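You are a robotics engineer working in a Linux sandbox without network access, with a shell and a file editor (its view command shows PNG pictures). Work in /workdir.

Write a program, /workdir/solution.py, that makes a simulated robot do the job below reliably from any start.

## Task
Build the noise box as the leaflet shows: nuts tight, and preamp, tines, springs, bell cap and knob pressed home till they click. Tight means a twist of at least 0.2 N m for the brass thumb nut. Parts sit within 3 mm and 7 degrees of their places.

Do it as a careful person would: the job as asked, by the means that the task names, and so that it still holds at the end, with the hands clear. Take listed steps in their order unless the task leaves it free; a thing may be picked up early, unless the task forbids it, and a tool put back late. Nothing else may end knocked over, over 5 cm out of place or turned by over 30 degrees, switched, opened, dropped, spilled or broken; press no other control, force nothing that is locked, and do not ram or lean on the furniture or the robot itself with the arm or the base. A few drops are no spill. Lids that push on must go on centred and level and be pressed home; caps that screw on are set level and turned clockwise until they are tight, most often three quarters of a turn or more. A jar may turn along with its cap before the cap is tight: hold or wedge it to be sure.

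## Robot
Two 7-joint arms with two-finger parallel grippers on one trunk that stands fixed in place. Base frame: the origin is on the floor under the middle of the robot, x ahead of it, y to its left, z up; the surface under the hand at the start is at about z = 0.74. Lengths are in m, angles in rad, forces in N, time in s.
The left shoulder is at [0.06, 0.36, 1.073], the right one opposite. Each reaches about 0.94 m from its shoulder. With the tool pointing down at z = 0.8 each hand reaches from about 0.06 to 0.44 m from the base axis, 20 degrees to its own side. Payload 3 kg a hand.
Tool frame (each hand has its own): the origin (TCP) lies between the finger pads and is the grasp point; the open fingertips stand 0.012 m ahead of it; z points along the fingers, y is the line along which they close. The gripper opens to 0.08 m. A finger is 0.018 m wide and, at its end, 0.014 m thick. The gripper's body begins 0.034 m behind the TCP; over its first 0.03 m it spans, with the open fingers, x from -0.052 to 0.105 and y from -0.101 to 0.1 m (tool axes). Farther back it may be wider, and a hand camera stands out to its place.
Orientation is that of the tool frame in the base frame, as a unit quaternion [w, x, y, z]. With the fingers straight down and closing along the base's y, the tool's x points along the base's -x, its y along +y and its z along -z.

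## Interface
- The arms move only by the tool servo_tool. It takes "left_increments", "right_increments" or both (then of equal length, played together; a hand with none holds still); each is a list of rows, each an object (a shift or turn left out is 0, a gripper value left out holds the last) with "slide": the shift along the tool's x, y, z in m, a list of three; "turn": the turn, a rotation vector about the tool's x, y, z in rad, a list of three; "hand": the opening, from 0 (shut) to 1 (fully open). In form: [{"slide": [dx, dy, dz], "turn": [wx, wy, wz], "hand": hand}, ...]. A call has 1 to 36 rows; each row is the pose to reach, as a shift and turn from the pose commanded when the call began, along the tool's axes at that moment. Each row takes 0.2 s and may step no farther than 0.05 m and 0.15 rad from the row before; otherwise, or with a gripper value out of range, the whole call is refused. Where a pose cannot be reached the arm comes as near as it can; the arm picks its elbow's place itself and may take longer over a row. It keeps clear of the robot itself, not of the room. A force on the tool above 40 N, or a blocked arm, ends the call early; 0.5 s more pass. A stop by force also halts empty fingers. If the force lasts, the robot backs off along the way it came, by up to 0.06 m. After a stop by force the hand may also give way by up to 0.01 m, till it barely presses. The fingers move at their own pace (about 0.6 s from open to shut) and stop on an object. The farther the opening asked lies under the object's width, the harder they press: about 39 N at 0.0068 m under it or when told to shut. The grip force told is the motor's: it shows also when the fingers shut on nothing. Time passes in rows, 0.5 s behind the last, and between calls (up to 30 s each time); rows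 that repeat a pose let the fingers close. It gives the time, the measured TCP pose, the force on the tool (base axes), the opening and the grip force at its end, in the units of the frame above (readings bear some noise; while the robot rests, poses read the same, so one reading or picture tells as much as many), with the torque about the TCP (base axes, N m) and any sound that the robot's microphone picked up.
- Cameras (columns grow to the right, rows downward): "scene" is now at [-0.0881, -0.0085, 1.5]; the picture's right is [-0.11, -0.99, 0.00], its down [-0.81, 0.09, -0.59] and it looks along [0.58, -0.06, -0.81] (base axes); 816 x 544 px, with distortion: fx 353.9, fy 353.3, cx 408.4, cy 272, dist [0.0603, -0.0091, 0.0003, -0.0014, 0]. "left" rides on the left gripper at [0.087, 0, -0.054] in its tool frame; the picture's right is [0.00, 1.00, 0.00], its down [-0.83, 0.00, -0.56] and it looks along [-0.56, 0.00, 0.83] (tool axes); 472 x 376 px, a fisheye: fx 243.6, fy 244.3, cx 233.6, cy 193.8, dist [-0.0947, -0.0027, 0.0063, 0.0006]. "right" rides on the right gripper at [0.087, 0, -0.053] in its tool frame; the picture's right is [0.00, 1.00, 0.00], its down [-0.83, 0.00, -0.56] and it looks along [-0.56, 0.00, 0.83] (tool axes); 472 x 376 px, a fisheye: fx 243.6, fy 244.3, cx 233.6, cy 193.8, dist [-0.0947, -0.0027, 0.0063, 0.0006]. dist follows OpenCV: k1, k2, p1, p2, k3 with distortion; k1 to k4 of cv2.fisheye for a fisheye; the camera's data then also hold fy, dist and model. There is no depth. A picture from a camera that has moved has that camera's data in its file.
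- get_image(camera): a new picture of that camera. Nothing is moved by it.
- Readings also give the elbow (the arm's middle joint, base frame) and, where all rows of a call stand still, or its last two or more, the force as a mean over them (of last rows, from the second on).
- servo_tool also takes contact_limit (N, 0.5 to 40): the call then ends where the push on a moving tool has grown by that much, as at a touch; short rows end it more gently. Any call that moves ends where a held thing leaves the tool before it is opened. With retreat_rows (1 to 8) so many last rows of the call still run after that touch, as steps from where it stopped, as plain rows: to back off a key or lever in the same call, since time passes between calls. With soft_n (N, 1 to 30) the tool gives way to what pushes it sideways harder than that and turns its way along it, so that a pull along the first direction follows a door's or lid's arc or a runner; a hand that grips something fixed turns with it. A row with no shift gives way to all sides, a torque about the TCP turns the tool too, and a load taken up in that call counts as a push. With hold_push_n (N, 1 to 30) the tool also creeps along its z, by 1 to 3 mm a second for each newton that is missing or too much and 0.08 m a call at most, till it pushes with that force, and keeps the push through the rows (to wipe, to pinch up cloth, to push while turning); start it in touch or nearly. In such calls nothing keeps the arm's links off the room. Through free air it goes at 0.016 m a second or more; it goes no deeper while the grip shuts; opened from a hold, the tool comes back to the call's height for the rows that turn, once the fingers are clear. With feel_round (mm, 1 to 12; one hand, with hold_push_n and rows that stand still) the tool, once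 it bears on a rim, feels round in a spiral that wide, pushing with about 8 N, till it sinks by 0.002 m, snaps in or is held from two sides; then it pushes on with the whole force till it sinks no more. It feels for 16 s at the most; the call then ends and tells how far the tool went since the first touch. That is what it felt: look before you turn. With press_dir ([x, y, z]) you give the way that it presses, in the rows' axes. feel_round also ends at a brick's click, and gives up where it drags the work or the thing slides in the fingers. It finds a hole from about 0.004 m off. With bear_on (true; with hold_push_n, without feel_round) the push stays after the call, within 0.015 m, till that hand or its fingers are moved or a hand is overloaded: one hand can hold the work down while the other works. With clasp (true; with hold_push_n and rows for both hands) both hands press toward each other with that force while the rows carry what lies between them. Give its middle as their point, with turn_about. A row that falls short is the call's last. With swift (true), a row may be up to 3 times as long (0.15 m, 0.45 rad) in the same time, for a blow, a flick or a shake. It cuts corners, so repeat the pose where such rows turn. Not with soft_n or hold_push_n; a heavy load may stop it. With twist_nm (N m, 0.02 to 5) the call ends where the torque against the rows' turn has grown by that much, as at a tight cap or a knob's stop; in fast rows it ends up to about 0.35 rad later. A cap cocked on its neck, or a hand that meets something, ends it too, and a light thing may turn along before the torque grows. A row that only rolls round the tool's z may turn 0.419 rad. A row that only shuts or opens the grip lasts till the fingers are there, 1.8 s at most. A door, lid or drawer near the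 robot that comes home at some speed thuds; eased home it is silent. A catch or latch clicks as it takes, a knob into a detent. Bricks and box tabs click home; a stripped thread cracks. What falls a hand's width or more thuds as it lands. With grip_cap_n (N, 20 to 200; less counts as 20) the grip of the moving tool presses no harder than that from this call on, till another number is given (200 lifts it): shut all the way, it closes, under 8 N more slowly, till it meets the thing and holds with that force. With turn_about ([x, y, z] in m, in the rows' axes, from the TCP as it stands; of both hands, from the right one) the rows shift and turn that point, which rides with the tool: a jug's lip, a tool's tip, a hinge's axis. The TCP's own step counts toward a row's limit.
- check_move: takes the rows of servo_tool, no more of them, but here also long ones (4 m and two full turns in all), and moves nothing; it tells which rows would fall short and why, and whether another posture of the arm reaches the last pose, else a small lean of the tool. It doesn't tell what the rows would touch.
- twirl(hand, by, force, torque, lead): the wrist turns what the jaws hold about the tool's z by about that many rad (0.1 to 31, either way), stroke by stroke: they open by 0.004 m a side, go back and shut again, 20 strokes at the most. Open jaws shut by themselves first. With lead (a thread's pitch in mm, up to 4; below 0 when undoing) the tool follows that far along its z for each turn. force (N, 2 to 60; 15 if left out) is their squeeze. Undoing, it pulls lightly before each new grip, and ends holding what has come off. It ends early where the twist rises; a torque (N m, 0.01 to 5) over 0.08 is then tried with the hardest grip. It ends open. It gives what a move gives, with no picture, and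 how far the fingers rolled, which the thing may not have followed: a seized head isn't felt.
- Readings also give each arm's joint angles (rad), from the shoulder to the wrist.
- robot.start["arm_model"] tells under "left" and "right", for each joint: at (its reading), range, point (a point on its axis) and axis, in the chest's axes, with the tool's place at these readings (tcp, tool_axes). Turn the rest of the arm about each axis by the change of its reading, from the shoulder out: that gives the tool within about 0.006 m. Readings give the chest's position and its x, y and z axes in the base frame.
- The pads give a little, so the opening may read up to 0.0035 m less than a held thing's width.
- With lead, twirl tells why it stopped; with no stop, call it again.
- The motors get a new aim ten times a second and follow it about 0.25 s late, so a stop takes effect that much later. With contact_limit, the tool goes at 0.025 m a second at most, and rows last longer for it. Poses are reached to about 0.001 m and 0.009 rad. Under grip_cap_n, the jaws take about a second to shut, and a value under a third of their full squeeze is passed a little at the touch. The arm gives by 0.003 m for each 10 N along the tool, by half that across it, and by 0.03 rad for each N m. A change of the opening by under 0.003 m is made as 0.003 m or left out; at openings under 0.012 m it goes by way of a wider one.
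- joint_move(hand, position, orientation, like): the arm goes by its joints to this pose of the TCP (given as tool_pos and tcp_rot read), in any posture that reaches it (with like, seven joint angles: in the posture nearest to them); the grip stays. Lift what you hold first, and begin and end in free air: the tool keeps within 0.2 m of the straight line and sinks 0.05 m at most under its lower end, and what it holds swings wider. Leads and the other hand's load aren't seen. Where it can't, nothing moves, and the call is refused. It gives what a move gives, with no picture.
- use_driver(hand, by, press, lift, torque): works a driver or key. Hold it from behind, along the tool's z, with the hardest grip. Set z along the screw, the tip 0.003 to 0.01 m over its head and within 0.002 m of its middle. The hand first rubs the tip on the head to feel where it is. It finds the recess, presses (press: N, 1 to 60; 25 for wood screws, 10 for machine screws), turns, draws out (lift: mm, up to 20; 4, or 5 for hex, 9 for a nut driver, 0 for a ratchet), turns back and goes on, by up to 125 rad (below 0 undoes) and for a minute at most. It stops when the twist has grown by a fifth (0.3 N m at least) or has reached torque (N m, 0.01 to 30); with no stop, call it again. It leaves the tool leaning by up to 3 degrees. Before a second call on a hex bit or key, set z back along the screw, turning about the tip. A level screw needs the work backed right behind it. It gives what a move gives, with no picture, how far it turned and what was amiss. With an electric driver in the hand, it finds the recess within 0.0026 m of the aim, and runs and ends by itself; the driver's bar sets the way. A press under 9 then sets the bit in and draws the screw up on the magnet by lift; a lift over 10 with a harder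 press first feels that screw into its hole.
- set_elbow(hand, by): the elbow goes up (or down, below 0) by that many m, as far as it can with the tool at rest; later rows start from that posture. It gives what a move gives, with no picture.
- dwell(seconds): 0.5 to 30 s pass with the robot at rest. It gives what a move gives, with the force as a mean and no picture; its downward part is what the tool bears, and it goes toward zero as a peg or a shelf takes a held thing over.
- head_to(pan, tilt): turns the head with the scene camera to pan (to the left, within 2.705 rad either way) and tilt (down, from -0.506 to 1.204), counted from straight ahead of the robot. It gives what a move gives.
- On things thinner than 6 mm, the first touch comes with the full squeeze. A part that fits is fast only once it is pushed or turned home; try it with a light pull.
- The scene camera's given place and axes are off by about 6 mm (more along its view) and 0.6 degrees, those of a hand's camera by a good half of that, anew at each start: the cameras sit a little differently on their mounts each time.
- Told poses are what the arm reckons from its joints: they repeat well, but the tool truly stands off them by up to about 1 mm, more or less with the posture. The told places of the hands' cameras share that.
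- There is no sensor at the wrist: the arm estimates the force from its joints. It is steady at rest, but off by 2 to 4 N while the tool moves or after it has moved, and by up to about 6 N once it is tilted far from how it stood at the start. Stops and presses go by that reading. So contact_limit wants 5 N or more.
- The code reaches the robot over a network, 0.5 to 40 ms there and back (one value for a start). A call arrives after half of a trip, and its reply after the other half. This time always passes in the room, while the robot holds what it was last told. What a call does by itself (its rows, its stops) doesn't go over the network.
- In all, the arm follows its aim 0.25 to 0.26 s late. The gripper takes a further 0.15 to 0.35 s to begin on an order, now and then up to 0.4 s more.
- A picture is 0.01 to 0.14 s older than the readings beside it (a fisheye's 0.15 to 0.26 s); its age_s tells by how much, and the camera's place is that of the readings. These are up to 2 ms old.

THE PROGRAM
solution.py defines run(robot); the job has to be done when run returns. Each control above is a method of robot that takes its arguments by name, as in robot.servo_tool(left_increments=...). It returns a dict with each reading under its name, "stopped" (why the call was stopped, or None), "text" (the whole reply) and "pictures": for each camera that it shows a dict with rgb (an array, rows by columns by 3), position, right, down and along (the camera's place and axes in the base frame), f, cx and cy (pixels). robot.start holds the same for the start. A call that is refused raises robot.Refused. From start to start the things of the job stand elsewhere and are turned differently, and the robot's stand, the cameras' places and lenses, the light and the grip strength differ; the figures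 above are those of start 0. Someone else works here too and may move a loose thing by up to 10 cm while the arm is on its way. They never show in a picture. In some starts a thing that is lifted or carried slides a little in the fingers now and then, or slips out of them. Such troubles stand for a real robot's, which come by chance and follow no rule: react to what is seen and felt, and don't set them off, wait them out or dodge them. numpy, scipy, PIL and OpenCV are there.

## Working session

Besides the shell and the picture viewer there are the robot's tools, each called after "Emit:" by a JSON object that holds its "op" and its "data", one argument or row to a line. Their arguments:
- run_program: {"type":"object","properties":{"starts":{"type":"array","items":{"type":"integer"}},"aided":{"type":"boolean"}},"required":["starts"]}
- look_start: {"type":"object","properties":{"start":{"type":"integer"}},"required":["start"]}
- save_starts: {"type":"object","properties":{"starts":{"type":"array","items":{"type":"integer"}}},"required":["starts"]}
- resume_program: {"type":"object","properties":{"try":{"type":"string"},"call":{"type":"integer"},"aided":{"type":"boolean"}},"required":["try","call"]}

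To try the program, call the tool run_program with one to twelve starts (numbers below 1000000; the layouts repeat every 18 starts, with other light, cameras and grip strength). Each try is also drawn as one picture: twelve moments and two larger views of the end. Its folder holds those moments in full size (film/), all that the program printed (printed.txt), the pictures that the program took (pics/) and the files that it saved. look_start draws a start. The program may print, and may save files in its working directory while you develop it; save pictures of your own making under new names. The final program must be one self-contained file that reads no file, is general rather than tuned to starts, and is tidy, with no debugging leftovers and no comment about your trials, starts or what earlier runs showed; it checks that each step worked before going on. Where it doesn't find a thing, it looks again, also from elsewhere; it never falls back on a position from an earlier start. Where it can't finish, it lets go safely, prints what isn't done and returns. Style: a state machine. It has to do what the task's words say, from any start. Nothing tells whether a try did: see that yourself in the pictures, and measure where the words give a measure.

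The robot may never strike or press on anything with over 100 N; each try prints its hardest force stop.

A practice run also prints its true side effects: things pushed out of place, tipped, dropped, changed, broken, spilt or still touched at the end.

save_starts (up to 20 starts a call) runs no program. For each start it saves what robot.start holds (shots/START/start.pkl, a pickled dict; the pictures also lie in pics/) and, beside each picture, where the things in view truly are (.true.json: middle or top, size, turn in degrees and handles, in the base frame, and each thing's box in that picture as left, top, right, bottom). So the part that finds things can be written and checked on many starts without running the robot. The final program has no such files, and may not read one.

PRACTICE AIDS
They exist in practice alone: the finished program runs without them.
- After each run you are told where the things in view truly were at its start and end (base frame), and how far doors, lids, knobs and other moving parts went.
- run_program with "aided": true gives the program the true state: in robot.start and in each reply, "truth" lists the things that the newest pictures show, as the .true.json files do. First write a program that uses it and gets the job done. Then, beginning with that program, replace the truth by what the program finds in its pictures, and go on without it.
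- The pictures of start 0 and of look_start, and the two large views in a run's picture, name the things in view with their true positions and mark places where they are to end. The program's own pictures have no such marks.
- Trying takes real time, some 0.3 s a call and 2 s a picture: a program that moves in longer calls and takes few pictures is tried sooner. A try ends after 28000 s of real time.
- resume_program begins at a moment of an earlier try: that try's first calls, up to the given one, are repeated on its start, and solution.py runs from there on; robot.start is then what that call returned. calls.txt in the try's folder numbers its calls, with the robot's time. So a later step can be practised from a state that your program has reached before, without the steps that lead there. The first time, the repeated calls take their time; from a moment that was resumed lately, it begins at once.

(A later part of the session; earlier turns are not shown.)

Emit:
{"op": "run_program", "data": {
  "starts": [0,1,2,3,4,5,6,7],
  "aided": true
}}

```text
start 0: the program ran to its end; ended at 29 s after 26 calls; force stops 0; side effects: none; picture: runs/011_start0/film.png
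truly, at the start (base frame, m): teal microphone puck middle [0.29, 0.179, 0.761], turned 25.0 degrees; block battery middle [0.318, 0.125, 0.757], turned -5.0 degrees; soundboard middle [0.526, 0.152, 0.776], turned 161.0 degrees; copper bell middle [0.376, -0.413, 0.758], turned 14.0 degrees; green preamp block middle [0.28, -0.034, 0.758], turned 116.0 degrees; brass thumb nut middle [0.285, -0.204, 0.756], turned -92.0 degrees; brass thumb nut middle [0.622, -0.058, 0.747], turned 118.0 degrees; brass thumb nut middle [0.289, -0.411, 0.756], turned 64.0 degrees; brass thumb nut middle [0.312, -0.364, 0.756], turned -102.0 degrees; coil spring middle [0.633, -0.252, 0.75], turned 131.0 degrees; coil spring middle [0.465, -0.383, 0.778], turned -89.0 degrees; coil spring middle [0.465, -0.441, 0.778], turned -89.0 degrees; red tine middle [0.547, -0.43, 0.809], turned -95.0 degrees; orange tine middle [0.547, -0.31, 0.804], turned -92.0 degrees; yellow tine middle [0.547, -0.51, 0.799], turned -89.0 degrees; green tine middle [0.547, -0.35, 0.794], turned -94.0 degrees
truly, at the end (base frame, m): teal microphone puck middle [0.29, 0.179, 0.761], turned 25.0 degrees; block battery middle [0.318, 0.125, 0.757], turned -5.0 degrees; soundboard middle [0.526, 0.152, 0.776], turned 161.0 degrees; copper bell middle [0.376, -0.413, 0.758], turned 14.0 degrees; green preamp block middle [0.28, -0.034, 0.758], turned 116.0 degrees; brass thumb nut middle [0.285, -0.204, 0.756], turned -92.0 degrees; brass thumb nut middle [0.622, -0.058, 0.747], turned 118.0 degrees; brass thumb nut middle [0.289, -0.411, 0.756], turned 64.0 degrees; brass thumb nut middle [0.312, -0.364, 0.756], turned -102.0 degrees; coil spring middle [0.633, -0.252, 0.75], turned 131.0 degrees;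 coil spring middle [0.465, -0.383, 0.778], turned -89.0 degrees; coil spring middle [0.465, -0.441, 0.778], turned -89.0 degrees; red tine middle [0.547, -0.43, 0.809], turned -95.0 degrees; orange tine middle [0.547, -0.31, 0.804], turned -92.0 degrees; yellow tine middle [0.547, -0.51, 0.799], turned -89.0 degrees; green tine middle [0.547, -0.35, 0.794], turned -94.0 degrees
 (row 2: the arm would meet the other arm; short by 0.75 m and 0.0 rad; no clear posture reaches the last pose from here)', 'truth': [{'name': 'teal microphone puck', 'centre': [0.29, 0.179, 0.761], 'size': [0.036, 0.036, 0.024], 'yaw': 25.0, 'tilt': 0, 'foot_top_z': [0.749, 0.773]}, {'name': 'block battery', 'centre': [0.318, 0.125, 0.757], 'size': [0.05, 0.026, 0.017], 'yaw': -5.0, 'tilt': 0, 'foot_top_z': [0.749, 0.766]}, {'name': 'soundboard', 'centre': [0.526, 0.152, 0.776], 'size': [0.236, 0.136, 0.043], 'yaw': 161.0, 'tilt': 3, 'foot_top_z': [0.749, 0.803]}, {'name': 'copper bell', 'centre': [0.376, -0.413, 0.758], 'size': [0.048, 0.048, 0.018], 'yaw': 14.0, 'tilt': 0, 'foot_top_z': [0.749, 0.767]}, {'name': 'green preamp block', 'centre': [0.28, -0.034, 0.758], 'size': [0.03, 0.044, 0.019], 'yaw': 116.0, 'tilt': 0, 'foot_top_z': [0.749, 0.768]}, {'name': 'brass thumb nut', 'centre': [0.285, -0.204, 0.756], 'size': [0.025, 0.025, 0.014], 'yaw': -92.0, 'tilt': 0, 'foot_top_z': [0.749, 0.763]}, {'name': 'brass thumb nut', 'centre': [0.622, -0.058, 0.747], 'size': [0.025, 0.025, 0.014], 'yaw': 118.0, 'tilt': 0, 'foot_top_z': [0.74, 0.754]}, {'name': 'brass thumb nut', 'centre': [0.289, -0.411, 0.756], 'size': [0.025, 0.025, 0.014], 'yaw': 64.0, 'tilt': 0, 'foot_top_z': [0.749, 0.763]}, {'name': 'brass thumb nut', 'centre': [0.312, -0.364, 0.756], 'size': [0.025, 0.025, 0.014], 'yaw': -102.0,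 'tilt': 0, 'foot_top_z': [0.749, 0.763]}, {'name': 'coil spring', 'centre': [0.633, -0.252, 0.75], 'size': [0.02, 0.02, 0.059], 'yaw': 131.0, 'tilt': 92, 'foot_top_z': [0.739, 0.76]}, {'name': 'coil spring', 'centre': [0.465, -0.383, 0.778], 'size': [0.02, 0.02, 0.059], 'yaw': -89.0, 'tilt': 0, 'foot_top_z': [0.749, 0.808]}, {'name': 'coil spring', 'centre': [0.465, -0.441, 0.778], 'size': [0.02, 0.02, 0.059], 'yaw': -89.0, 'tilt': 0, 'foot_top_z': [0.749, 0.808]}, {'name': 'red tine', 'centre': [0.547, -0.43, 0.809], 'size': [0.015, 0.015, 0.115], 'yaw': -95.0, 'tilt': 0, 'foot_top_z': [0.752, 0.867]}, {'name': 'orange tine', 'centre': [0.547, -0.31, 0.804], 'size': [0.015, 0.015, 0.105], 'yaw': -92.0, 'tilt': 0, 'foot_top_z': [0.752, 0.857]}, {'name': 'yellow tine', 'centre': [0.547, -0.51, 0.799], 'size': [0.015, 0.015, 0.095], 'yaw': -89.0, 'tilt': 0, 'foot_top_z': [0.752, 0.847]}, {'name': 'green tine', 'centre': [0.547, -0.35, 0.794], 'size': [0.015, 0.015, 0.085], 'yaw': -94.0, 'tilt': 0, 'foot_top_z': [0.752, 0.837]}], 'pictures': {}}
t1 1798358195.1140876

start 1: the program ran to its end; ended at 30 s after 26 calls; force stops 0; side effects: none; picture: runs/011_start1/film.png
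truly, at the start (base frame, m): teal microphone puck middle [0.444, -0.166, 0.761], turned 106.0 degrees; block battery middle [0.541, 0.089, 0.757], turned -6.0 degrees; soundboard middle [0.65, 0.078, 0.778], turned -91.0 degrees; copper bell middle [0.452, -0.43, 0.758], turned -37.0 degrees; green preamp block middle [0.428, -0.036, 0.758], turned -59.0 degrees; brass thumb nut middle [0.466, 0.196, 0.756], turned 162.0 degrees; brass thumb nut middle [0.791, -0.118, 0.747], turned 35.0 degrees; brass thumb nut middle [0.418, 0.071, 0.752], turned -163.0 degrees; brass thumb nut middle [0.754, -0.355, 0.749], turned -159.0 degrees; coil spring middle [0.72, -0.633, 0.749], turned 101.0 degrees; coil spring middle [0.615, -0.433, 0.778], turned -89.0 degrees; coil spring middle [0.615, -0.491, 0.778], turned -89.0 degrees; red tine middle [0.697, -0.48, 0.809], turned -95.0 degrees; orange tine middle [0.697, -0.36, 0.804], turned -92.0 degrees; yellow tine middle [0.697, -0.56, 0.799], turned -89.0 degrees; green tine middle [0.697, -0.4, 0.794], turned -94.0 degrees
truly, at the end (base frame, m): teal microphone puck middle [0.444, -0.166, 0.761], turned 106.0 degrees; block battery middle [0.541, 0.089, 0.757], turned -6.0 degrees; soundboard middle [0.65, 0.078, 0.778], turned -91.0 degrees; copper bell middle [0.452, -0.43, 0.758], turned -37.0 degrees; green preamp block middle [0.428, -0.036, 0.758], turned -59.0 degrees; brass thumb nut middle [0.466, 0.196, 0.756], turned 162.0 degrees; brass thumb nut middle [0.791, -0.118, 0.747], turned 35.0 degrees; brass thumb nut middle [0.418, 0.071, 0.752], turned -163.0 degrees; brass thumb nut middle [0.754, -0.355, 0.749], turned -159.0 degrees; coil spring middle [0.72, -0.633, 0.749], turned 101.0 degrees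; coil spring middle [0.615, -0.433, 0.778], turned -89.0 degrees; coil spring middle [0.615, -0.491, 0.778], turned -89.0 degrees; red tine middle [0.697, -0.48, 0.809], turned -95.0 degrees; orange tine middle [0.697, -0.36, 0.804], turned -92.0 degrees; yellow tine middle [0.697, -0.56, 0.799], turned -89.0 degrees; green tine middle [0.697, -0.4, 0.794], turned -94.0 degrees
ow 2: the arm would meet the other arm; short by 0.703 m and 0.0 rad; no clear posture reaches the last pose from here)', 'truth': [{'name': 'teal microphone puck', 'centre': [0.444, -0.166, 0.761], 'size': [0.036, 0.036, 0.024], 'yaw': 106.0, 'tilt': 0, 'foot_top_z': [0.749, 0.773]}, {'name': 'block battery', 'centre': [0.541, 0.089, 0.757], 'size': [0.05, 0.026, 0.017], 'yaw': -6.0, 'tilt': 0, 'foot_top_z': [0.749, 0.766]}, {'name': 'soundboard', 'centre': [0.65, 0.078, 0.778], 'size': [0.236, 0.136, 0.043], 'yaw': -91.0, 'tilt': 0, 'foot_top_z': [0.757, 0.8]}, {'name': 'copper bell', 'centre': [0.452, -0.43, 0.758], 'size': [0.048, 0.048, 0.018], 'yaw': -37.0, 'tilt': 0, 'foot_top_z': [0.749, 0.767]}, {'name': 'green preamp block', 'centre': [0.428, -0.036, 0.758], 'size': [0.03, 0.044, 0.019], 'yaw': -59.0, 'tilt': 0, 'foot_top_z': [0.749, 0.768]}, {'name': 'brass thumb nut', 'centre': [0.466, 0.196, 0.756], 'size': [0.025, 0.025, 0.014], 'yaw': 162.0, 'tilt': 0, 'foot_top_z': [0.749, 0.763]}, {'name': 'brass thumb nut', 'centre': [0.791, -0.118, 0.747], 'size': [0.025, 0.025, 0.014], 'yaw': 35.0, 'tilt': 0, 'foot_top_z': [0.74, 0.754]}, {'name': 'brass thumb nut', 'centre': [0.418, 0.071, 0.752], 'size': [0.025, 0.025, 0.014], 'yaw': -163.0, 'tilt': 52, 'foot_top_z': [0.736, 0.767]}, {'name': 'brass thumb nut', 'centre': [0.754, -0.355, 0.749], 'size': [0.025, 0.025, 0.014], 'yaw': -159.0, 'tilt':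 19, 'foot_top_z': [0.737, 0.761]}, {'name': 'coil spring', 'centre': [0.72, -0.633, 0.749], 'size': [0.02, 0.02, 0.059], 'yaw': 101.0, 'tilt': 92, 'foot_top_z': [0.736, 0.762]}, {'name': 'coil spring', 'centre': [0.615, -0.433, 0.778], 'size': [0.02, 0.02, 0.059], 'yaw': -89.0, 'tilt': 0, 'foot_top_z': [0.749, 0.808]}, {'name': 'coil spring', 'centre': [0.615, -0.491, 0.778], 'size': [0.02, 0.02, 0.059], 'yaw': -89.0, 'tilt': 0, 'foot_top_z': [0.749, 0.808]}, {'name': 'red tine', 'centre': [0.697, -0.48, 0.809], 'size': [0.015, 0.015, 0.115], 'yaw': -95.0, 'tilt': 0, 'foot_top_z': [0.752, 0.867]}, {'name': 'orange tine', 'centre': [0.697, -0.36, 0.804], 'size': [0.015, 0.015, 0.105], 'yaw': -92.0, 'tilt': 0, 'foot_top_z': [0.752, 0.857]}, {'name': 'yellow tine', 'centre': [0.697, -0.56, 0.799], 'size': [0.015, 0.015, 0.095], 'yaw': -89.0, 'tilt': 0, 'foot_top_z': [0.752, 0.847]}, {'name': 'green tine', 'centre': [0.697, -0.4, 0.794], 'size': [0.015, 0.015, 0.085], 'yaw': -94.0, 'tilt': 0, 'foot_top_z': [0.752, 0.837]}], 'pictures': {}}
t1 1798358192.8264837

start 2: the program ran to its end; ended at 29 s after 26 calls; force stops 0; side effects: none; picture: runs/011_start2/film.png
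truly, at the start (base frame, m): teal microphone puck middle [0.4, 0.088, 0.761], turned -93.0 degrees; block battery middle [0.468, 0.294, 0.757], turned -30.0 degrees; soundboard middle [0.612, 0.232, 0.778], turned 107.0 degrees; copper bell middle [0.389, -0.288, 0.758], turned -121.0 degrees; green preamp block middle [0.396, -0.094, 0.758], turned 30.0 degrees; brass thumb nut middle [0.382, -0.017, 0.756], turned 86.0 degrees; brass thumb nut middle [0.363, -0.158, 0.752], turned 89.0 degrees; brass thumb nut middle [0.728, -0.257, 0.747], turned 146.0 degrees; brass thumb nut middle [0.454, -0.394, 0.756], turned -12.0 degrees; coil spring middle [0.656, -0.522, 0.749], turned -106.0 degrees; coil spring middle [0.565, -0.333, 0.778], turned -89.0 degrees; coil spring middle [0.565, -0.391, 0.778], turned -89.0 degrees; red tine middle [0.647, -0.38, 0.809], turned -95.0 degrees; orange tine middle [0.647, -0.26, 0.804], turned -92.0 degrees; yellow tine middle [0.647, -0.46, 0.799], turned -89.0 degrees; green tine middle [0.647, -0.3, 0.794], turned -94.0 degrees
truly, at the end (base frame, m): teal microphone puck middle [0.4, 0.088, 0.761], turned -93.0 degrees; block battery middle [0.468, 0.294, 0.757], turned -30.0 degrees; soundboard middle [0.612, 0.232, 0.778], turned 107.0 degrees; copper bell middle [0.389, -0.288, 0.758], turned -121.0 degrees; green preamp block middle [0.396, -0.094, 0.758], turned 30.0 degrees; brass thumb nut middle [0.382, -0.017, 0.756], turned 86.0 degrees; brass thumb nut middle [0.363, -0.158, 0.752], turned 89.0 degrees; brass thumb nut middle [0.728, -0.257, 0.747], turned 146.0 degrees; brass thumb nut middle [0.454, -0.394, 0.756], turned -12.0 degrees; coil spring middle [0.656, -0.522, 0.749], turned -106.0 degrees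; coil spring middle [0.565, -0.333, 0.778], turned -89.0 degrees; coil spring middle [0.565, -0.391, 0.778], turned -89.0 degrees; red tine middle [0.647, -0.38, 0.809], turned -95.0 degrees; orange tine middle [0.647, -0.26, 0.804], turned -92.0 degrees; yellow tine middle [0.647, -0.46, 0.799], turned -89.0 degrees; green tine middle [0.647, -0.3, 0.794], turned -94.0 degrees
ow 2: the arm would meet the other arm; short by 0.728 m and 0.0 rad; no clear posture reaches the last pose from here)', 'truth': [{'name': 'teal microphone puck', 'centre': [0.4, 0.088, 0.761], 'size': [0.036, 0.036, 0.024], 'yaw': -93.0, 'tilt': 0, 'foot_top_z': [0.749, 0.773]}, {'name': 'block battery', 'centre': [0.468, 0.294, 0.757], 'size': [0.05, 0.026, 0.017], 'yaw': -30.0, 'tilt': 0, 'foot_top_z': [0.749, 0.766]}, {'name': 'soundboard', 'centre': [0.612, 0.232, 0.778], 'size': [0.236, 0.136, 0.043], 'yaw': 107.0, 'tilt': 0, 'foot_top_z': [0.757, 0.8]}, {'name': 'copper bell', 'centre': [0.389, -0.288, 0.758], 'size': [0.048, 0.048, 0.018], 'yaw': -121.0, 'tilt': 0, 'foot_top_z': [0.749, 0.767]}, {'name': 'green preamp block', 'centre': [0.396, -0.094, 0.758], 'size': [0.03, 0.044, 0.019], 'yaw': 30.0, 'tilt': 0, 'foot_top_z': [0.749, 0.768]}, {'name': 'brass thumb nut', 'centre': [0.382, -0.017, 0.756], 'size': [0.025, 0.025, 0.014], 'yaw': 86.0, 'tilt': 0, 'foot_top_z': [0.749, 0.763]}, {'name': 'brass thumb nut', 'centre': [0.363, -0.158, 0.752], 'size': [0.025, 0.025, 0.014], 'yaw': 89.0, 'tilt': 90, 'foot_top_z': [0.737, 0.767]}, {'name': 'brass thumb nut', 'centre': [0.728, -0.257, 0.747], 'size': [0.025, 0.025, 0.014], 'yaw': 146.0, 'tilt': 0, 'foot_top_z': [0.74, 0.754]}, {'name': 'brass thumb nut', 'centre': [0.454, -0.394, 0.756], 'size': [0.025, 0.025, 0.014], 'yaw': -12.0, 'tilt':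 0, 'foot_top_z': [0.749, 0.763]}, {'name': 'coil spring', 'centre': [0.656, -0.522, 0.749], 'size': [0.02, 0.02, 0.059], 'yaw': -106.0, 'tilt': 92, 'foot_top_z': [0.736, 0.762]}, {'name': 'coil spring', 'centre': [0.565, -0.333, 0.778], 'size': [0.02, 0.02, 0.059], 'yaw': -89.0, 'tilt': 0, 'foot_top_z': [0.749, 0.808]}, {'name': 'coil spring', 'centre': [0.565, -0.391, 0.778], 'size': [0.02, 0.02, 0.059], 'yaw': -89.0, 'tilt': 0, 'foot_top_z': [0.749, 0.808]}, {'name': 'red tine', 'centre': [0.647, -0.38, 0.809], 'size': [0.015, 0.015, 0.115], 'yaw': -95.0, 'tilt': 0, 'foot_top_z': [0.752, 0.867]}, {'name': 'orange tine', 'centre': [0.647, -0.26, 0.804], 'size': [0.015, 0.015, 0.105], 'yaw': -92.0, 'tilt': 0, 'foot_top_z': [0.752, 0.857]}, {'name': 'yellow tine', 'centre': [0.647, -0.46, 0.799], 'size': [0.015, 0.015, 0.095], 'yaw': -89.0, 'tilt': 0, 'foot_top_z': [0.752, 0.847]}, {'name': 'green tine', 'centre': [0.647, -0.3, 0.794], 'size': [0.015, 0.015, 0.085], 'yaw': -94.0, 'tilt': 0, 'foot_top_z': [0.752, 0.837]}], 'pictures': {}}
t1 1798358230.4117644

start 3: the program ran to its end; ended at 30 s after 26 calls; force stops 0; side effects: none; picture: runs/011_start3/film.png
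truly, at the start (base frame, m): teal microphone puck middle [0.446, 0.256, 0.761], turned -173.0 degrees; block battery middle [0.433, 0.202, 0.757], turned -171.0 degrees; soundboard middle [0.635, 0.201, 0.778], turned -117.0 degrees; copper bell middle [0.73, -0.214, 0.749], turned 41.0 degrees; green preamp block middle [0.382, 0.045, 0.758], turned 83.0 degrees; brass thumb nut middle [0.366, -0.078, 0.751], turned 150.0 degrees; brass thumb nut middle [0.461, -0.332, 0.756], turned -22.0 degrees; brass thumb nut middle [0.364, -0.234, 0.749], turned 43.0 degrees; brass thumb nut middle [0.366, -0.309, 0.749], turned -20.0 degrees; coil spring middle [0.474, -0.525, 0.759], turned -24.0 degrees; coil spring middle [0.565, -0.383, 0.778], turned -89.0 degrees; coil spring middle [0.565, -0.441, 0.778], turned -89.0 degrees; red tine middle [0.647, -0.43, 0.809], turned -95.0 degrees; orange tine middle [0.647, -0.31, 0.804], turned -92.0 degrees; yellow tine middle [0.647, -0.51, 0.799], turned -89.0 degrees; green tine middle [0.647, -0.35, 0.794], turned -94.0 degrees
truly, at the end (base frame, m): teal microphone puck middle [0.446, 0.256, 0.761], turned -173.0 degrees; block battery middle [0.433, 0.202, 0.757], turned -171.0 degrees; soundboard middle [0.635, 0.201, 0.778], turned -117.0 degrees; copper bell middle [0.73, -0.214, 0.749], turned 41.0 degrees; green preamp block middle [0.382, 0.045, 0.758], turned 83.0 degrees; brass thumb nut middle [0.366, -0.078, 0.751], turned 150.0 degrees; brass thumb nut middle [0.461, -0.332, 0.756], turned -22.0 degrees; brass thumb nut middle [0.364, -0.234, 0.749], turned 43.0 degrees; brass thumb nut middle [0.366, -0.309, 0.749], turned -20.0 degrees; coil spring middle [0.474, -0.525, 0.759], turned -24.0 degrees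; coil spring middle [0.565, -0.383, 0.778], turned -89.0 degrees; coil spring middle [0.565, -0.441, 0.778], turned -89.0 degrees; red tine middle [0.647, -0.43, 0.809], turned -95.0 degrees; orange tine middle [0.647, -0.31, 0.804], turned -92.0 degrees; yellow tine middle [0.647, -0.51, 0.799], turned -89.0 degrees; green tine middle [0.647, -0.35, 0.794], turned -94.0 degrees
the arm would meet the other arm; short by 0.848 m and 0.0 rad; no clear posture reaches the last pose from here)', 'truth': [{'name': 'teal microphone puck', 'centre': [0.446, 0.256, 0.761], 'size': [0.036, 0.036, 0.024], 'yaw': -173.0, 'tilt': 0, 'foot_top_z': [0.749, 0.773]}, {'name': 'block battery', 'centre': [0.433, 0.202, 0.757], 'size': [0.05, 0.026, 0.017], 'yaw': -171.0, 'tilt': 0, 'foot_top_z': [0.749, 0.766]}, {'name': 'soundboard', 'centre': [0.635, 0.201, 0.778], 'size': [0.236, 0.136, 0.043], 'yaw': -117.0, 'tilt': 3, 'foot_top_z': [0.749, 0.808]}, {'name': 'copper bell', 'centre': [0.73, -0.214, 0.749], 'size': [0.048, 0.048, 0.018], 'yaw': 41.0, 'tilt': 0, 'foot_top_z': [0.74, 0.758]}, {'name': 'green preamp block', 'centre': [0.382, 0.045, 0.758], 'size': [0.03, 0.044, 0.019], 'yaw': 83.0, 'tilt': 0, 'foot_top_z': [0.749, 0.768]}, {'name': 'brass thumb nut', 'centre': [0.366, -0.078, 0.751], 'size': [0.025, 0.025, 0.014], 'yaw': 150.0, 'tilt': 43, 'foot_top_z': [0.735, 0.766]}, {'name': 'brass thumb nut', 'centre': [0.461, -0.332, 0.756], 'size': [0.025, 0.025, 0.014], 'yaw': -22.0, 'tilt': 0, 'foot_top_z': [0.749, 0.763]}, {'name': 'brass thumb nut', 'centre': [0.364, -0.234, 0.749], 'size': [0.025, 0.025, 0.014], 'yaw': 43.0, 'tilt': 17, 'foot_top_z': [0.737, 0.761]}, {'name': 'brass thumb nut', 'centre': [0.366, -0.309, 0.749], 'size': [0.025, 0.025, 0.014], 'yaw': -20.0, 'tilt':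 19, 'foot_top_z': [0.737, 0.761]}, {'name': 'coil spring', 'centre': [0.474, -0.525, 0.759], 'size': [0.02, 0.02, 0.059], 'yaw': -24.0, 'tilt': 92, 'foot_top_z': [0.748, 0.769]}, {'name': 'coil spring', 'centre': [0.565, -0.383, 0.778], 'size': [0.02, 0.02, 0.059], 'yaw': -89.0, 'tilt': 0, 'foot_top_z': [0.749, 0.808]}, {'name': 'coil spring', 'centre': [0.565, -0.441, 0.778], 'size': [0.02, 0.02, 0.059], 'yaw': -89.0, 'tilt': 0, 'foot_top_z': [0.749, 0.808]}, {'name': 'red tine', 'centre': [0.647, -0.43, 0.809], 'size': [0.015, 0.015, 0.115], 'yaw': -95.0, 'tilt': 0, 'foot_top_z': [0.752, 0.867]}, {'name': 'orange tine', 'centre': [0.647, -0.31, 0.804], 'size': [0.015, 0.015, 0.105], 'yaw': -92.0, 'tilt': 0, 'foot_top_z': [0.752, 0.857]}, {'name': 'yellow tine', 'centre': [0.647, -0.51, 0.799], 'size': [0.015, 0.015, 0.095], 'yaw': -89.0, 'tilt': 0, 'foot_top_z': [0.752, 0.847]}, {'name': 'green tine', 'centre': [0.647, -0.35, 0.794], 'size': [0.015, 0.015, 0.085], 'yaw': -94.0, 'tilt': 0, 'foot_top_z': [0.752, 0.837]}], 'pictures': {}}
t1 1798358242.0766885

start 4: the program ran to its end; ended at 31 s after 26 calls; force stops 0; side effects: none; picture: runs/011_start4/film.png
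truly, at the start (base frame, m): teal microphone puck middle [0.462, -0.092, 0.757], turned 180.0 degrees; block battery middle [0.495, 0.092, 0.757], turned 176.0 degrees; soundboard middle [0.7, 0.078, 0.778], turned -91.0 degrees; copper bell middle [0.516, -0.55, 0.758], turned 137.0 degrees; green preamp block middle [0.57, 0.174, 0.758], turned 113.0 degrees; brass thumb nut middle [0.815, -0.237, 0.747], turned -176.0 degrees; brass thumb nut middle [0.583, 0.063, 0.756], turned 67.0 degrees; brass thumb nut middle [0.492, -0.257, 0.756], turned -157.0 degrees; brass thumb nut middle [0.813, -0.424, 0.747], turned 162.0 degrees; coil spring middle [0.442, -0.497, 0.749], turned 75.0 degrees; coil spring middle [0.665, -0.433, 0.778], turned -89.0 degrees; coil spring middle [0.665, -0.491, 0.778], turned -89.0 degrees; red tine middle [0.747, -0.48, 0.809], turned -95.0 degrees; orange tine middle [0.747, -0.36, 0.804], turned -92.0 degrees; yellow tine middle [0.747, -0.56, 0.799], turned -89.0 degrees; green tine middle [0.747, -0.4, 0.794], turned -94.0 degrees
truly, at the end (base frame, m): teal microphone puck middle [0.462, -0.092, 0.757], turned 180.0 degrees; block battery middle [0.495, 0.092, 0.757], turned 176.0 degrees; soundboard middle [0.7, 0.078, 0.778], turned -91.0 degrees; copper bell middle [0.516, -0.55, 0.758], turned 137.0 degrees; green preamp block middle [0.57, 0.174, 0.758], turned 113.0 degrees; brass thumb nut middle [0.815, -0.237, 0.747], turned -176.0 degrees; brass thumb nut middle [0.583, 0.063, 0.756], turned 67.0 degrees; brass thumb nut middle [0.492, -0.257, 0.756], turned -157.0 degrees; brass thumb nut middle [0.813, -0.424, 0.747], turned 162.0 degrees; coil spring middle [0.442, -0.497, 0.749], turned 75.0 degrees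; coil spring middle [0.665, -0.433, 0.778], turned -89.0 degrees; coil spring middle [0.665, -0.491, 0.778], turned -89.0 degrees; red tine middle [0.747, -0.48, 0.809], turned -95.0 degrees; orange tine middle [0.747, -0.36, 0.804], turned -92.0 degrees; yellow tine middle [0.747, -0.56, 0.799], turned -89.0 degrees; green tine middle [0.747, -0.4, 0.794], turned -94.0 degrees
 (row 2: the arm would meet the other arm; short by 0.799 m and 0.0 rad; no clear posture reaches the last pose from here)', 'truth': [{'name': 'teal microphone puck', 'centre': [0.462, -0.092, 0.757], 'size': [0.036, 0.036, 0.024], 'yaw': 180.0, 'tilt': 20, 'foot_top_z': [0.739, 0.774]}, {'name': 'block battery', 'centre': [0.495, 0.092, 0.757], 'size': [0.05, 0.026, 0.017], 'yaw': 176.0, 'tilt': 0, 'foot_top_z': [0.749, 0.766]}, {'name': 'soundboard', 'centre': [0.7, 0.078, 0.778], 'size': [0.236, 0.136, 0.043], 'yaw': -91.0, 'tilt': 0, 'foot_top_z': [0.757, 0.8]}, {'name': 'copper bell', 'centre': [0.516, -0.55, 0.758], 'size': [0.048, 0.048, 0.018], 'yaw': 137.0, 'tilt': 0, 'foot_top_z': [0.749, 0.767]}, {'name': 'green preamp block', 'centre': [0.57, 0.174, 0.758], 'size': [0.03, 0.044, 0.019], 'yaw': 113.0, 'tilt': 0, 'foot_top_z': [0.749, 0.768]}, {'name': 'brass thumb nut', 'centre': [0.815, -0.237, 0.747], 'size': [0.025, 0.025, 0.014], 'yaw': -176.0, 'tilt': 0, 'foot_top_z': [0.74, 0.754]}, {'name': 'brass thumb nut', 'centre': [0.583, 0.063, 0.756], 'size': [0.025, 0.025, 0.014], 'yaw': 67.0, 'tilt': 0, 'foot_top_z': [0.749, 0.763]}, {'name': 'brass thumb nut', 'centre': [0.492, -0.257, 0.756], 'size': [0.025, 0.025, 0.014], 'yaw': -157.0, 'tilt': 0, 'foot_top_z': [0.749, 0.763]}, {'name': 'brass thumb nut', 'centre': [0.813, -0.424, 0.747], 'size': [0.025, 0.025, 0.014], 'yaw': 162.0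, 'tilt': 0, 'foot_top_z': [0.74, 0.754]}, {'name': 'coil spring', 'centre': [0.442, -0.497, 0.749], 'size': [0.02, 0.02, 0.059], 'yaw': 75.0, 'tilt': 94, 'foot_top_z': [0.734, 0.764]}, {'name': 'coil spring', 'centre': [0.665, -0.433, 0.778], 'size': [0.02, 0.02, 0.059], 'yaw': -89.0, 'tilt': 0, 'foot_top_z': [0.749, 0.808]}, {'name': 'coil spring', 'centre': [0.665, -0.491, 0.778], 'size': [0.02, 0.02, 0.059], 'yaw': -89.0, 'tilt': 0, 'foot_top_z': [0.749, 0.808]}, {'name': 'red tine', 'centre': [0.747, -0.48, 0.809], 'size': [0.015, 0.015, 0.115], 'yaw': -95.0, 'tilt': 0, 'foot_top_z': [0.752, 0.867]}, {'name': 'orange tine', 'centre': [0.747, -0.36, 0.804], 'size': [0.015, 0.015, 0.105], 'yaw': -92.0, 'tilt': 0, 'foot_top_z': [0.752, 0.857]}, {'name': 'yellow tine', 'centre': [0.747, -0.56, 0.799], 'size': [0.015, 0.015, 0.095], 'yaw': -89.0, 'tilt': 0, 'foot_top_z': [0.752, 0.847]}, {'name': 'green tine', 'centre': [0.747, -0.4, 0.794], 'size': [0.015, 0.015, 0.085], 'yaw': -94.0, 'tilt': 0, 'foot_top_z': [0.752, 0.837]}], 'pictures': {}}
t1 1798358197.7277591

start 5: the program ran to its end; ended at 29 s after 26 calls; force stops 0; side effects: none; picture: runs/011_start5/film.png
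truly, at the start (base frame, m): teal microphone puck middle [0.253, 0.199, 0.752], turned 91.0 degrees; block battery middle [0.314, 0.241, 0.757], turned 67.0 degrees; soundboard middle [0.483, 0.266, 0.778], turned 67.0 degrees; copper bell middle [0.293, -0.467, 0.758], turned 130.0 degrees; green preamp block middle [0.27, -0.036, 0.757], turned -62.0 degrees; brass thumb nut middle [0.441, -0.281, 0.756], turned 72.0 degrees; brass thumb nut middle [0.25, -0.325, 0.747], turned 150.0 degrees; brass thumb nut middle [0.298, -0.379, 0.756], turned -5.0 degrees; brass thumb nut middle [0.265, -0.117, 0.749], turned 23.0 degrees; coil spring middle [0.293, -0.197, 0.759], turned 17.0 degrees; coil spring middle [0.465, -0.333, 0.778], turned -89.0 degrees; coil spring middle [0.465, -0.391, 0.778], turned -89.0 degrees; red tine middle [0.547, -0.38, 0.809], turned -95.0 degrees; orange tine middle [0.547, -0.26, 0.804], turned -92.0 degrees; yellow tine middle [0.547, -0.46, 0.799], turned -89.0 degrees; green tine middle [0.547, -0.3, 0.794], turned -94.0 degrees
truly, at the end (base frame, m): teal microphone puck middle [0.253, 0.199, 0.752], turned 91.0 degrees; block battery middle [0.314, 0.241, 0.757], turned 67.0 degrees; soundboard middle [0.483, 0.266, 0.778], turned 67.0 degrees; copper bell middle [0.293, -0.467, 0.758], turned 130.0 degrees; green preamp block middle [0.27, -0.036, 0.757], turned -62.0 degrees; brass thumb nut middle [0.441, -0.281, 0.756], turned 72.0 degrees; brass thumb nut middle [0.25, -0.325, 0.747], turned 150.0 degrees; brass thumb nut middle [0.298, -0.379, 0.756], turned -5.0 degrees; brass thumb nut middle [0.265, -0.117, 0.749], turned 23.0 degrees; coil spring middle [0.293, -0.197, 0.759], turned 17.0 degrees; coil spring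 middle [0.465, -0.333, 0.778], turned -89.0 degrees; coil spring middle [0.465, -0.391, 0.778], turned -89.0 degrees; red tine middle [0.547, -0.38, 0.809], turned -95.0 degrees; orange tine middle [0.547, -0.26, 0.804], turned -92.0 degrees; yellow tine middle [0.547, -0.46, 0.799], turned -89.0 degrees; green tine middle [0.547, -0.3, 0.794], turned -94.0 degrees
 short': 'row 2 (row 2: the arm is stretched; short by 0.661 m and 0.0 rad; no clear posture reaches the last pose from here)', 'truth': [{'name': 'teal microphone puck', 'centre': [0.253, 0.199, 0.752], 'size': [0.036, 0.036, 0.024], 'yaw': 91.0, 'tilt': 0, 'foot_top_z': [0.74, 0.764]}, {'name': 'block battery', 'centre': [0.314, 0.241, 0.757], 'size': [0.05, 0.026, 0.017], 'yaw': 67.0, 'tilt': 0, 'foot_top_z': [0.749, 0.766]}, {'name': 'soundboard', 'centre': [0.483, 0.266, 0.778], 'size': [0.236, 0.136, 0.043], 'yaw': 67.0, 'tilt': 7, 'foot_top_z': [0.74, 0.817]}, {'name': 'copper bell', 'centre': [0.293, -0.467, 0.758], 'size': [0.048, 0.048, 0.018], 'yaw': 130.0, 'tilt': 0, 'foot_top_z': [0.749, 0.767]}, {'name': 'green preamp block', 'centre': [0.27, -0.036, 0.757], 'size': [0.03, 0.044, 0.019], 'yaw': -62.0, 'tilt': 20, 'foot_top_z': [0.739, 0.775]}, {'name': 'brass thumb nut', 'centre': [0.441, -0.281, 0.756], 'size': [0.025, 0.025, 0.014], 'yaw': 72.0, 'tilt': 0, 'foot_top_z': [0.749, 0.763]}, {'name': 'brass thumb nut', 'centre': [0.25, -0.325, 0.747], 'size': [0.025, 0.025, 0.014], 'yaw': 150.0, 'tilt': 0, 'foot_top_z': [0.74, 0.754]}, {'name': 'brass thumb nut', 'centre': [0.298, -0.379, 0.756], 'size': [0.025, 0.025, 0.014], 'yaw': -5.0, 'tilt': 0, 'foot_top_z': [0.749, 0.763]}, {'name': 'brass thumb nut', 'centre': [0.265, -0.117, 0.749], 'size': [0.025, 0.025, 0.014], 'yaw': 23.0, 'tilt': 18, 'foot_top_z':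 [0.737, 0.761]}, {'name': 'coil spring', 'centre': [0.293, -0.197, 0.759], 'size': [0.02, 0.02, 0.059], 'yaw': 17.0, 'tilt': 92, 'foot_top_z': [0.748, 0.77]}, {'name': 'coil spring', 'centre': [0.465, -0.333, 0.778], 'size': [0.02, 0.02, 0.059], 'yaw': -89.0, 'tilt': 0, 'foot_top_z': [0.749, 0.808]}, {'name': 'coil spring', 'centre': [0.465, -0.391, 0.778], 'size': [0.02, 0.02, 0.059], 'yaw': -89.0, 'tilt': 0, 'foot_top_z': [0.749, 0.808]}, {'name': 'red tine', 'centre': [0.547, -0.38, 0.809], 'size': [0.015, 0.015, 0.115], 'yaw': -95.0, 'tilt': 0, 'foot_top_z': [0.752, 0.867]}, {'name': 'orange tine', 'centre': [0.547, -0.26, 0.804], 'size': [0.015, 0.015, 0.105], 'yaw': -92.0, 'tilt': 0, 'foot_top_z': [0.752, 0.857]}, {'name': 'yellow tine', 'centre': [0.547, -0.46, 0.799], 'size': [0.015, 0.015, 0.095], 'yaw': -89.0, 'tilt': 0, 'foot_top_z': [0.752, 0.847]}, {'name': 'green tine', 'centre': [0.547, -0.3, 0.794], 'size': [0.015, 0.015, 0.085], 'yaw': -94.0, 'tilt': 0, 'foot_top_z': [0.752, 0.837]}], 'pictures': {}}
t1 1798358242.1561658

start 6: the program ran to its end; ended at 30 s after 26 calls; force stops 0; side effects: none; picture: runs/011_start6/film.png
truly, at the start (base frame, m): teal microphone puck middle [0.349, 0.128, 0.761], turned 127.0 degrees; block battery middle [0.314, 0.015, 0.754], turned 80.0 degrees; soundboard middle [0.6, 0.229, 0.777], turned 14.0 degrees; copper bell middle [0.426, -0.427, 0.758], turned -109.0 degrees; green preamp block middle [0.358, 0.225, 0.758], turned -17.0 degrees; brass thumb nut middle [0.712, 0.028, 0.747], turned 128.0 degrees; brass thumb nut middle [0.495, -0.284, 0.756], turned 137.0 degrees; brass thumb nut middle [0.327, -0.089, 0.756], turned 104.0 degrees; brass thumb nut middle [0.354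, -0.316, 0.756], turned 45.0 degrees; coil spring middle [0.659, -0.034, 0.755], turned 37.0 degrees; coil spring middle [0.515, -0.333, 0.778], turned -89.0 degrees; coil spring middle [0.515, -0.391, 0.778], turned -89.0 degrees; red tine middle [0.597, -0.38, 0.809], turned -95.0 degrees; orange tine middle [0.597, -0.26, 0.804], turned -92.0 degrees; yellow tine middle [0.597, -0.46, 0.799], turned -89.0 degrees; green tine middle [0.597, -0.3, 0.794], turned -94.0 degrees
truly, at the end (base frame, m): teal microphone puck middle [0.349, 0.128, 0.761], turned 127.0 degrees; block battery middle [0.314, 0.015, 0.754], turned 80.0 degrees; soundboard middle [0.6, 0.229, 0.777], turned 14.0 degrees; copper bell middle [0.426, -0.427, 0.758], turned -109.0 degrees; green preamp block middle [0.358, 0.225, 0.758], turned -17.0 degrees; brass thumb nut middle [0.712, 0.028, 0.747], turned 128.0 degrees; brass thumb nut middle [0.495, -0.284, 0.756], turned 137.0 degrees; brass thumb nut middle [0.327, -0.089, 0.756], turned 104.0 degrees; brass thumb nut middle [0.354, -0.316, 0.756], turned 45.0 degrees; coil spring middle [0.659, -0.034, 0.755], turned 37.0 degrees; coil spring middle [0.515, -0.333, 0.778], turned -89.0 degrees; coil spring middle [0.515, -0.391, 0.778], turned -89.0 degrees; red tine middle [0.597, -0.38, 0.809], turned -95.0 degrees; orange tine middle [0.597, -0.26, 0.804], turned -92.0 degrees; yellow tine middle [0.597, -0.46, 0.799], turned -89.0 degrees; green tine middle [0.597, -0.3, 0.794], turned -94.0 degrees
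 (row 2: the arm would meet the other arm; short by 0.78 m and 0.0 rad; no clear posture reaches the last pose from here)', 'truth': [{'name': 'teal microphone puck', 'centre': [0.349, 0.128, 0.761], 'size': [0.036, 0.036, 0.024], 'yaw': 127.0, 'tilt': 0, 'foot_top_z': [0.749, 0.773]}, {'name': 'block battery', 'centre': [0.314, 0.015, 0.754], 'size': [0.05, 0.026, 0.017], 'yaw': 80.0, 'tilt': 40, 'foot_top_z': [0.739, 0.769]}, {'name': 'soundboard', 'centre': [0.6, 0.229, 0.777], 'size': [0.236, 0.136, 0.043], 'yaw': 14.0, 'tilt': 5, 'foot_top_z': [0.749, 0.804]}, {'name': 'copper bell', 'centre': [0.426, -0.427, 0.758], 'size': [0.048, 0.048, 0.018], 'yaw': -109.0, 'tilt': 0, 'foot_top_z': [0.749, 0.767]}, {'name': 'green preamp block', 'centre': [0.358, 0.225, 0.758], 'size': [0.03, 0.044, 0.019], 'yaw': -17.0, 'tilt': 0, 'foot_top_z': [0.749, 0.768]}, {'name': 'brass thumb nut', 'centre': [0.712, 0.028, 0.747], 'size': [0.025, 0.025, 0.014], 'yaw': 128.0, 'tilt': 0, 'foot_top_z': [0.74, 0.754]}, {'name': 'brass thumb nut', 'centre': [0.495, -0.284, 0.756], 'size': [0.025, 0.025, 0.014], 'yaw': 137.0, 'tilt': 0, 'foot_top_z': [0.749, 0.763]}, {'name': 'brass thumb nut', 'centre': [0.327, -0.089, 0.756], 'size': [0.025, 0.025, 0.014], 'yaw': 104.0, 'tilt': 0, 'foot_top_z': [0.749, 0.763]}, {'name': 'brass thumb nut', 'centre': [0.354, -0.316, 0.756], 'size': [0.025, 0.025, 0.014], 'yaw': 45.0, 'tilt': 0, 'foot_top_z': [0.749, 0.763]}, {'name': 'coil spring', 'centre': [0.659, -0.034, 0.755], 'size': [0.02, 0.02, 0.059], 'yaw': 37.0, 'tilt': 103, 'foot_top_z': [0.739, 0.772]}, {'name': 'coil spring', 'centre': [0.515, -0.333, 0.778], 'size': [0.02, 0.02, 0.059], 'yaw': -89.0, 'tilt': 0, 'foot_top_z': [0.749, 0.808]}, {'name': 'coil spring', 'centre': [0.515, -0.391, 0.778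], 'size': [0.02, 0.02, 0.059], 'yaw': -89.0, 'tilt': 0, 'foot_top_z': [0.749, 0.808]}, {'name': 'red tine', 'centre': [0.597, -0.38, 0.809], 'size': [0.015, 0.015, 0.115], 'yaw': -95.0, 'tilt': 0, 'foot_top_z': [0.752, 0.867]}, {'name': 'orange tine', 'centre': [0.597, -0.26, 0.804], 'size': [0.015, 0.015, 0.105], 'yaw': -92.0, 'tilt': 0, 'foot_top_z': [0.752, 0.857]}, {'name': 'yellow tine', 'centre': [0.597, -0.46, 0.799], 'size': [0.015, 0.015, 0.095], 'yaw': -89.0, 'tilt': 0, 'foot_top_z': [0.752, 0.847]}, {'name': 'green tine', 'centre': [0.597, -0.3, 0.794], 'size': [0.015, 0.015, 0.085], 'yaw': -94.0, 'tilt': 0, 'foot_top_z': [0.752, 0.837]}], 'pictures': {}}
t1 1798358196.920087

start 7: the program ran to its end; ended at 28 s after 26 calls; force stops 1, the hardest at 40 N; side effects: none; picture: runs/011_start7/film.png
truly, at the start (base frame, m): teal microphone puck middle [0.355, 0.261, 0.752], turned -28.0 degrees; block battery middle [0.395, 0.032, 0.757], turned 16.0 degrees; soundboard middle [0.625, 0.252, 0.778], turned -152.0 degrees; copper bell middle [0.471, -0.51, 0.754], turned 51.0 degrees; green preamp block middle [0.433, 0.291, 0.758], turned 8.0 degrees; brass thumb nut middle [0.363, 0.159, 0.749], turned -121.0 degrees; brass thumb nut middle [0.35, -0.036, 0.747], turned 12.0 degrees; brass thumb nut middle [0.416, -0.035, 0.756], turned 51.0 degrees; brass thumb nut middle [0.378, 0.099, 0.756], turned -34.0 degrees; coil spring middle [0.69, -0.505, 0.749], turned -79.0 degrees; coil spring middle [0.565, -0.333, 0.778], turned -89.0 degrees; coil spring middle [0.565, -0.391, 0.778], turned -89.0 degrees; red tine middle [0.647, -0.38, 0.809], turned -95.0 degrees; orange tine middle [0.647, -0.26, 0.804], turned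 -92.0 degrees; yellow tine middle [0.647, -0.46, 0.799], turned -89.0 degrees; green tine middle [0.647, -0.3, 0.794], turned -94.0 degrees
truly, at the end (base frame, m): teal microphone puck middle [0.355, 0.261, 0.752], turned -28.0 degrees; block battery middle [0.395, 0.032, 0.757], turned 16.0 degrees; soundboard middle [0.625, 0.252, 0.778], turned -152.0 degrees; copper bell middle [0.471, -0.51, 0.754], turned 51.0 degrees; green preamp block middle [0.433, 0.291, 0.758], turned 8.0 degrees; brass thumb nut middle [0.363, 0.159, 0.749], turned -121.0 degrees; brass thumb nut middle [0.35, -0.036, 0.747], turned 12.0 degrees; brass thumb nut middle [0.416, -0.035, 0.756], turned 51.0 degrees; brass thumb nut middle [0.378, 0.099, 0.756], turned -34.0 degrees; coil spring middle [0.69, -0.505, 0.749], turned -79.0 degrees; coil spring middle [0.565, -0.333, 0.778], turned -89.0 degrees; coil spring middle [0.565, -0.391, 0.778], turned -89.0 degrees; red tine middle [0.647, -0.38, 0.809], turned -95.0 degrees; orange tine middle [0.647, -0.26, 0.804], turned -92.0 degrees; yellow tine middle [0.647, -0.46, 0.799], turned -89.0 degrees; green tine middle [0.647, -0.3, 0.794], turned -94.0 degrees
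row 2 (row 2: the arm would meet the other arm; short by 0.81 m and 0.0 rad; no clear posture reaches the last pose from here)', 'truth': [{'name': 'teal microphone puck', 'centre': [0.355, 0.261, 0.752], 'size': [0.036, 0.036, 0.024], 'yaw': -28.0, 'tilt': 0, 'foot_top_z': [0.74, 0.764]}, {'name': 'block battery', 'centre': [0.395, 0.032, 0.757], 'size': [0.05, 0.026, 0.017], 'yaw': 16.0, 'tilt': 0, 'foot_top_z': [0.749, 0.766]}, {'name': 'soundboard', 'centre': [0.625, 0.252, 0.778], 'size': [0.236, 0.136, 0.043], 'yaw': -152.0, 'tilt': 4, 'foot_top_z': [0.749, 0.808]}, {'name': 'copper bell', 'centre': [0.471, -0.51, 0.754], 'size': [0.048, 0.048, 0.018], 'yaw': 51.0, 'tilt': 12, 'foot_top_z': [0.738, 0.77]}, {'name': 'green preamp block', 'centre': [0.433, 0.291, 0.758], 'size': [0.03, 0.044, 0.019], 'yaw': 8.0, 'tilt': 0, 'foot_top_z': [0.749, 0.768]}, {'name': 'brass thumb nut', 'centre': [0.363, 0.159, 0.749], 'size': [0.025, 0.025, 0.014], 'yaw': -121.0, 'tilt': 16, 'foot_top_z': [0.737, 0.76]}, {'name': 'brass thumb nut', 'centre': [0.35, -0.036, 0.747], 'size': [0.025, 0.025, 0.014], 'yaw': 12.0, 'tilt': 0, 'foot_top_z': [0.74, 0.754]}, {'name': 'brass thumb nut', 'centre': [0.416, -0.035, 0.756], 'size': [0.025, 0.025, 0.014], 'yaw': 51.0, 'tilt': 0, 'foot_top_z': [0.749, 0.763]}, {'name': 'brass thumb nut', 'centre': [0.378, 0.099, 0.756], 'size': [0.025, 0.025, 0.014], 'yaw': -34.0, 'tilt': 0, 'foot_top_z': [0.749, 0.763]}, {'name': 'coil spring', 'centre': [0.69, -0.505, 0.749], 'size': [0.02, 0.02, 0.059], 'yaw': -79.0, 'tilt': 92, 'foot_top_z': [0.736, 0.762]}, {'name': 'coil spring', 'centre': [0.565, -0.333, 0.778], 'size': [0.02, 0.02, 0.059], 'yaw': -89.0, 'tilt': 0, 'foot_top_z': [0.749, 0.808]}, {'name': 'coil spring', 'centre': [0.565, -0.391, 0.778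], 'size': [0.02, 0.02, 0.059], 'yaw': -89.0, 'tilt': 0, 'foot_top_z': [0.749, 0.808]}, {'name': 'red tine', 'centre': [0.647, -0.38, 0.809], 'size': [0.015, 0.015, 0.115], 'yaw': -95.0, 'tilt': 0, 'foot_top_z': [0.752, 0.867]}, {'name': 'orange tine', 'centre': [0.647, -0.26, 0.804], 'size': [0.015, 0.015, 0.105], 'yaw': -92.0, 'tilt': 0, 'foot_top_z': [0.752, 0.857]}, {'name': 'yellow tine', 'centre': [0.647, -0.46, 0.799], 'size': [0.015, 0.015, 0.095], 'yaw': -89.0, 'tilt': 0, 'foot_top_z': [0.752, 0.847]}, {'name': 'green tine', 'centre': [0.647, -0.3, 0.794], 'size': [0.015, 0.015, 0.085], 'yaw': -94.0, 'tilt': 0, 'foot_top_z': [0.752, 0.837]}], 'pictures': {}}
t1 1798358240.7454984
```

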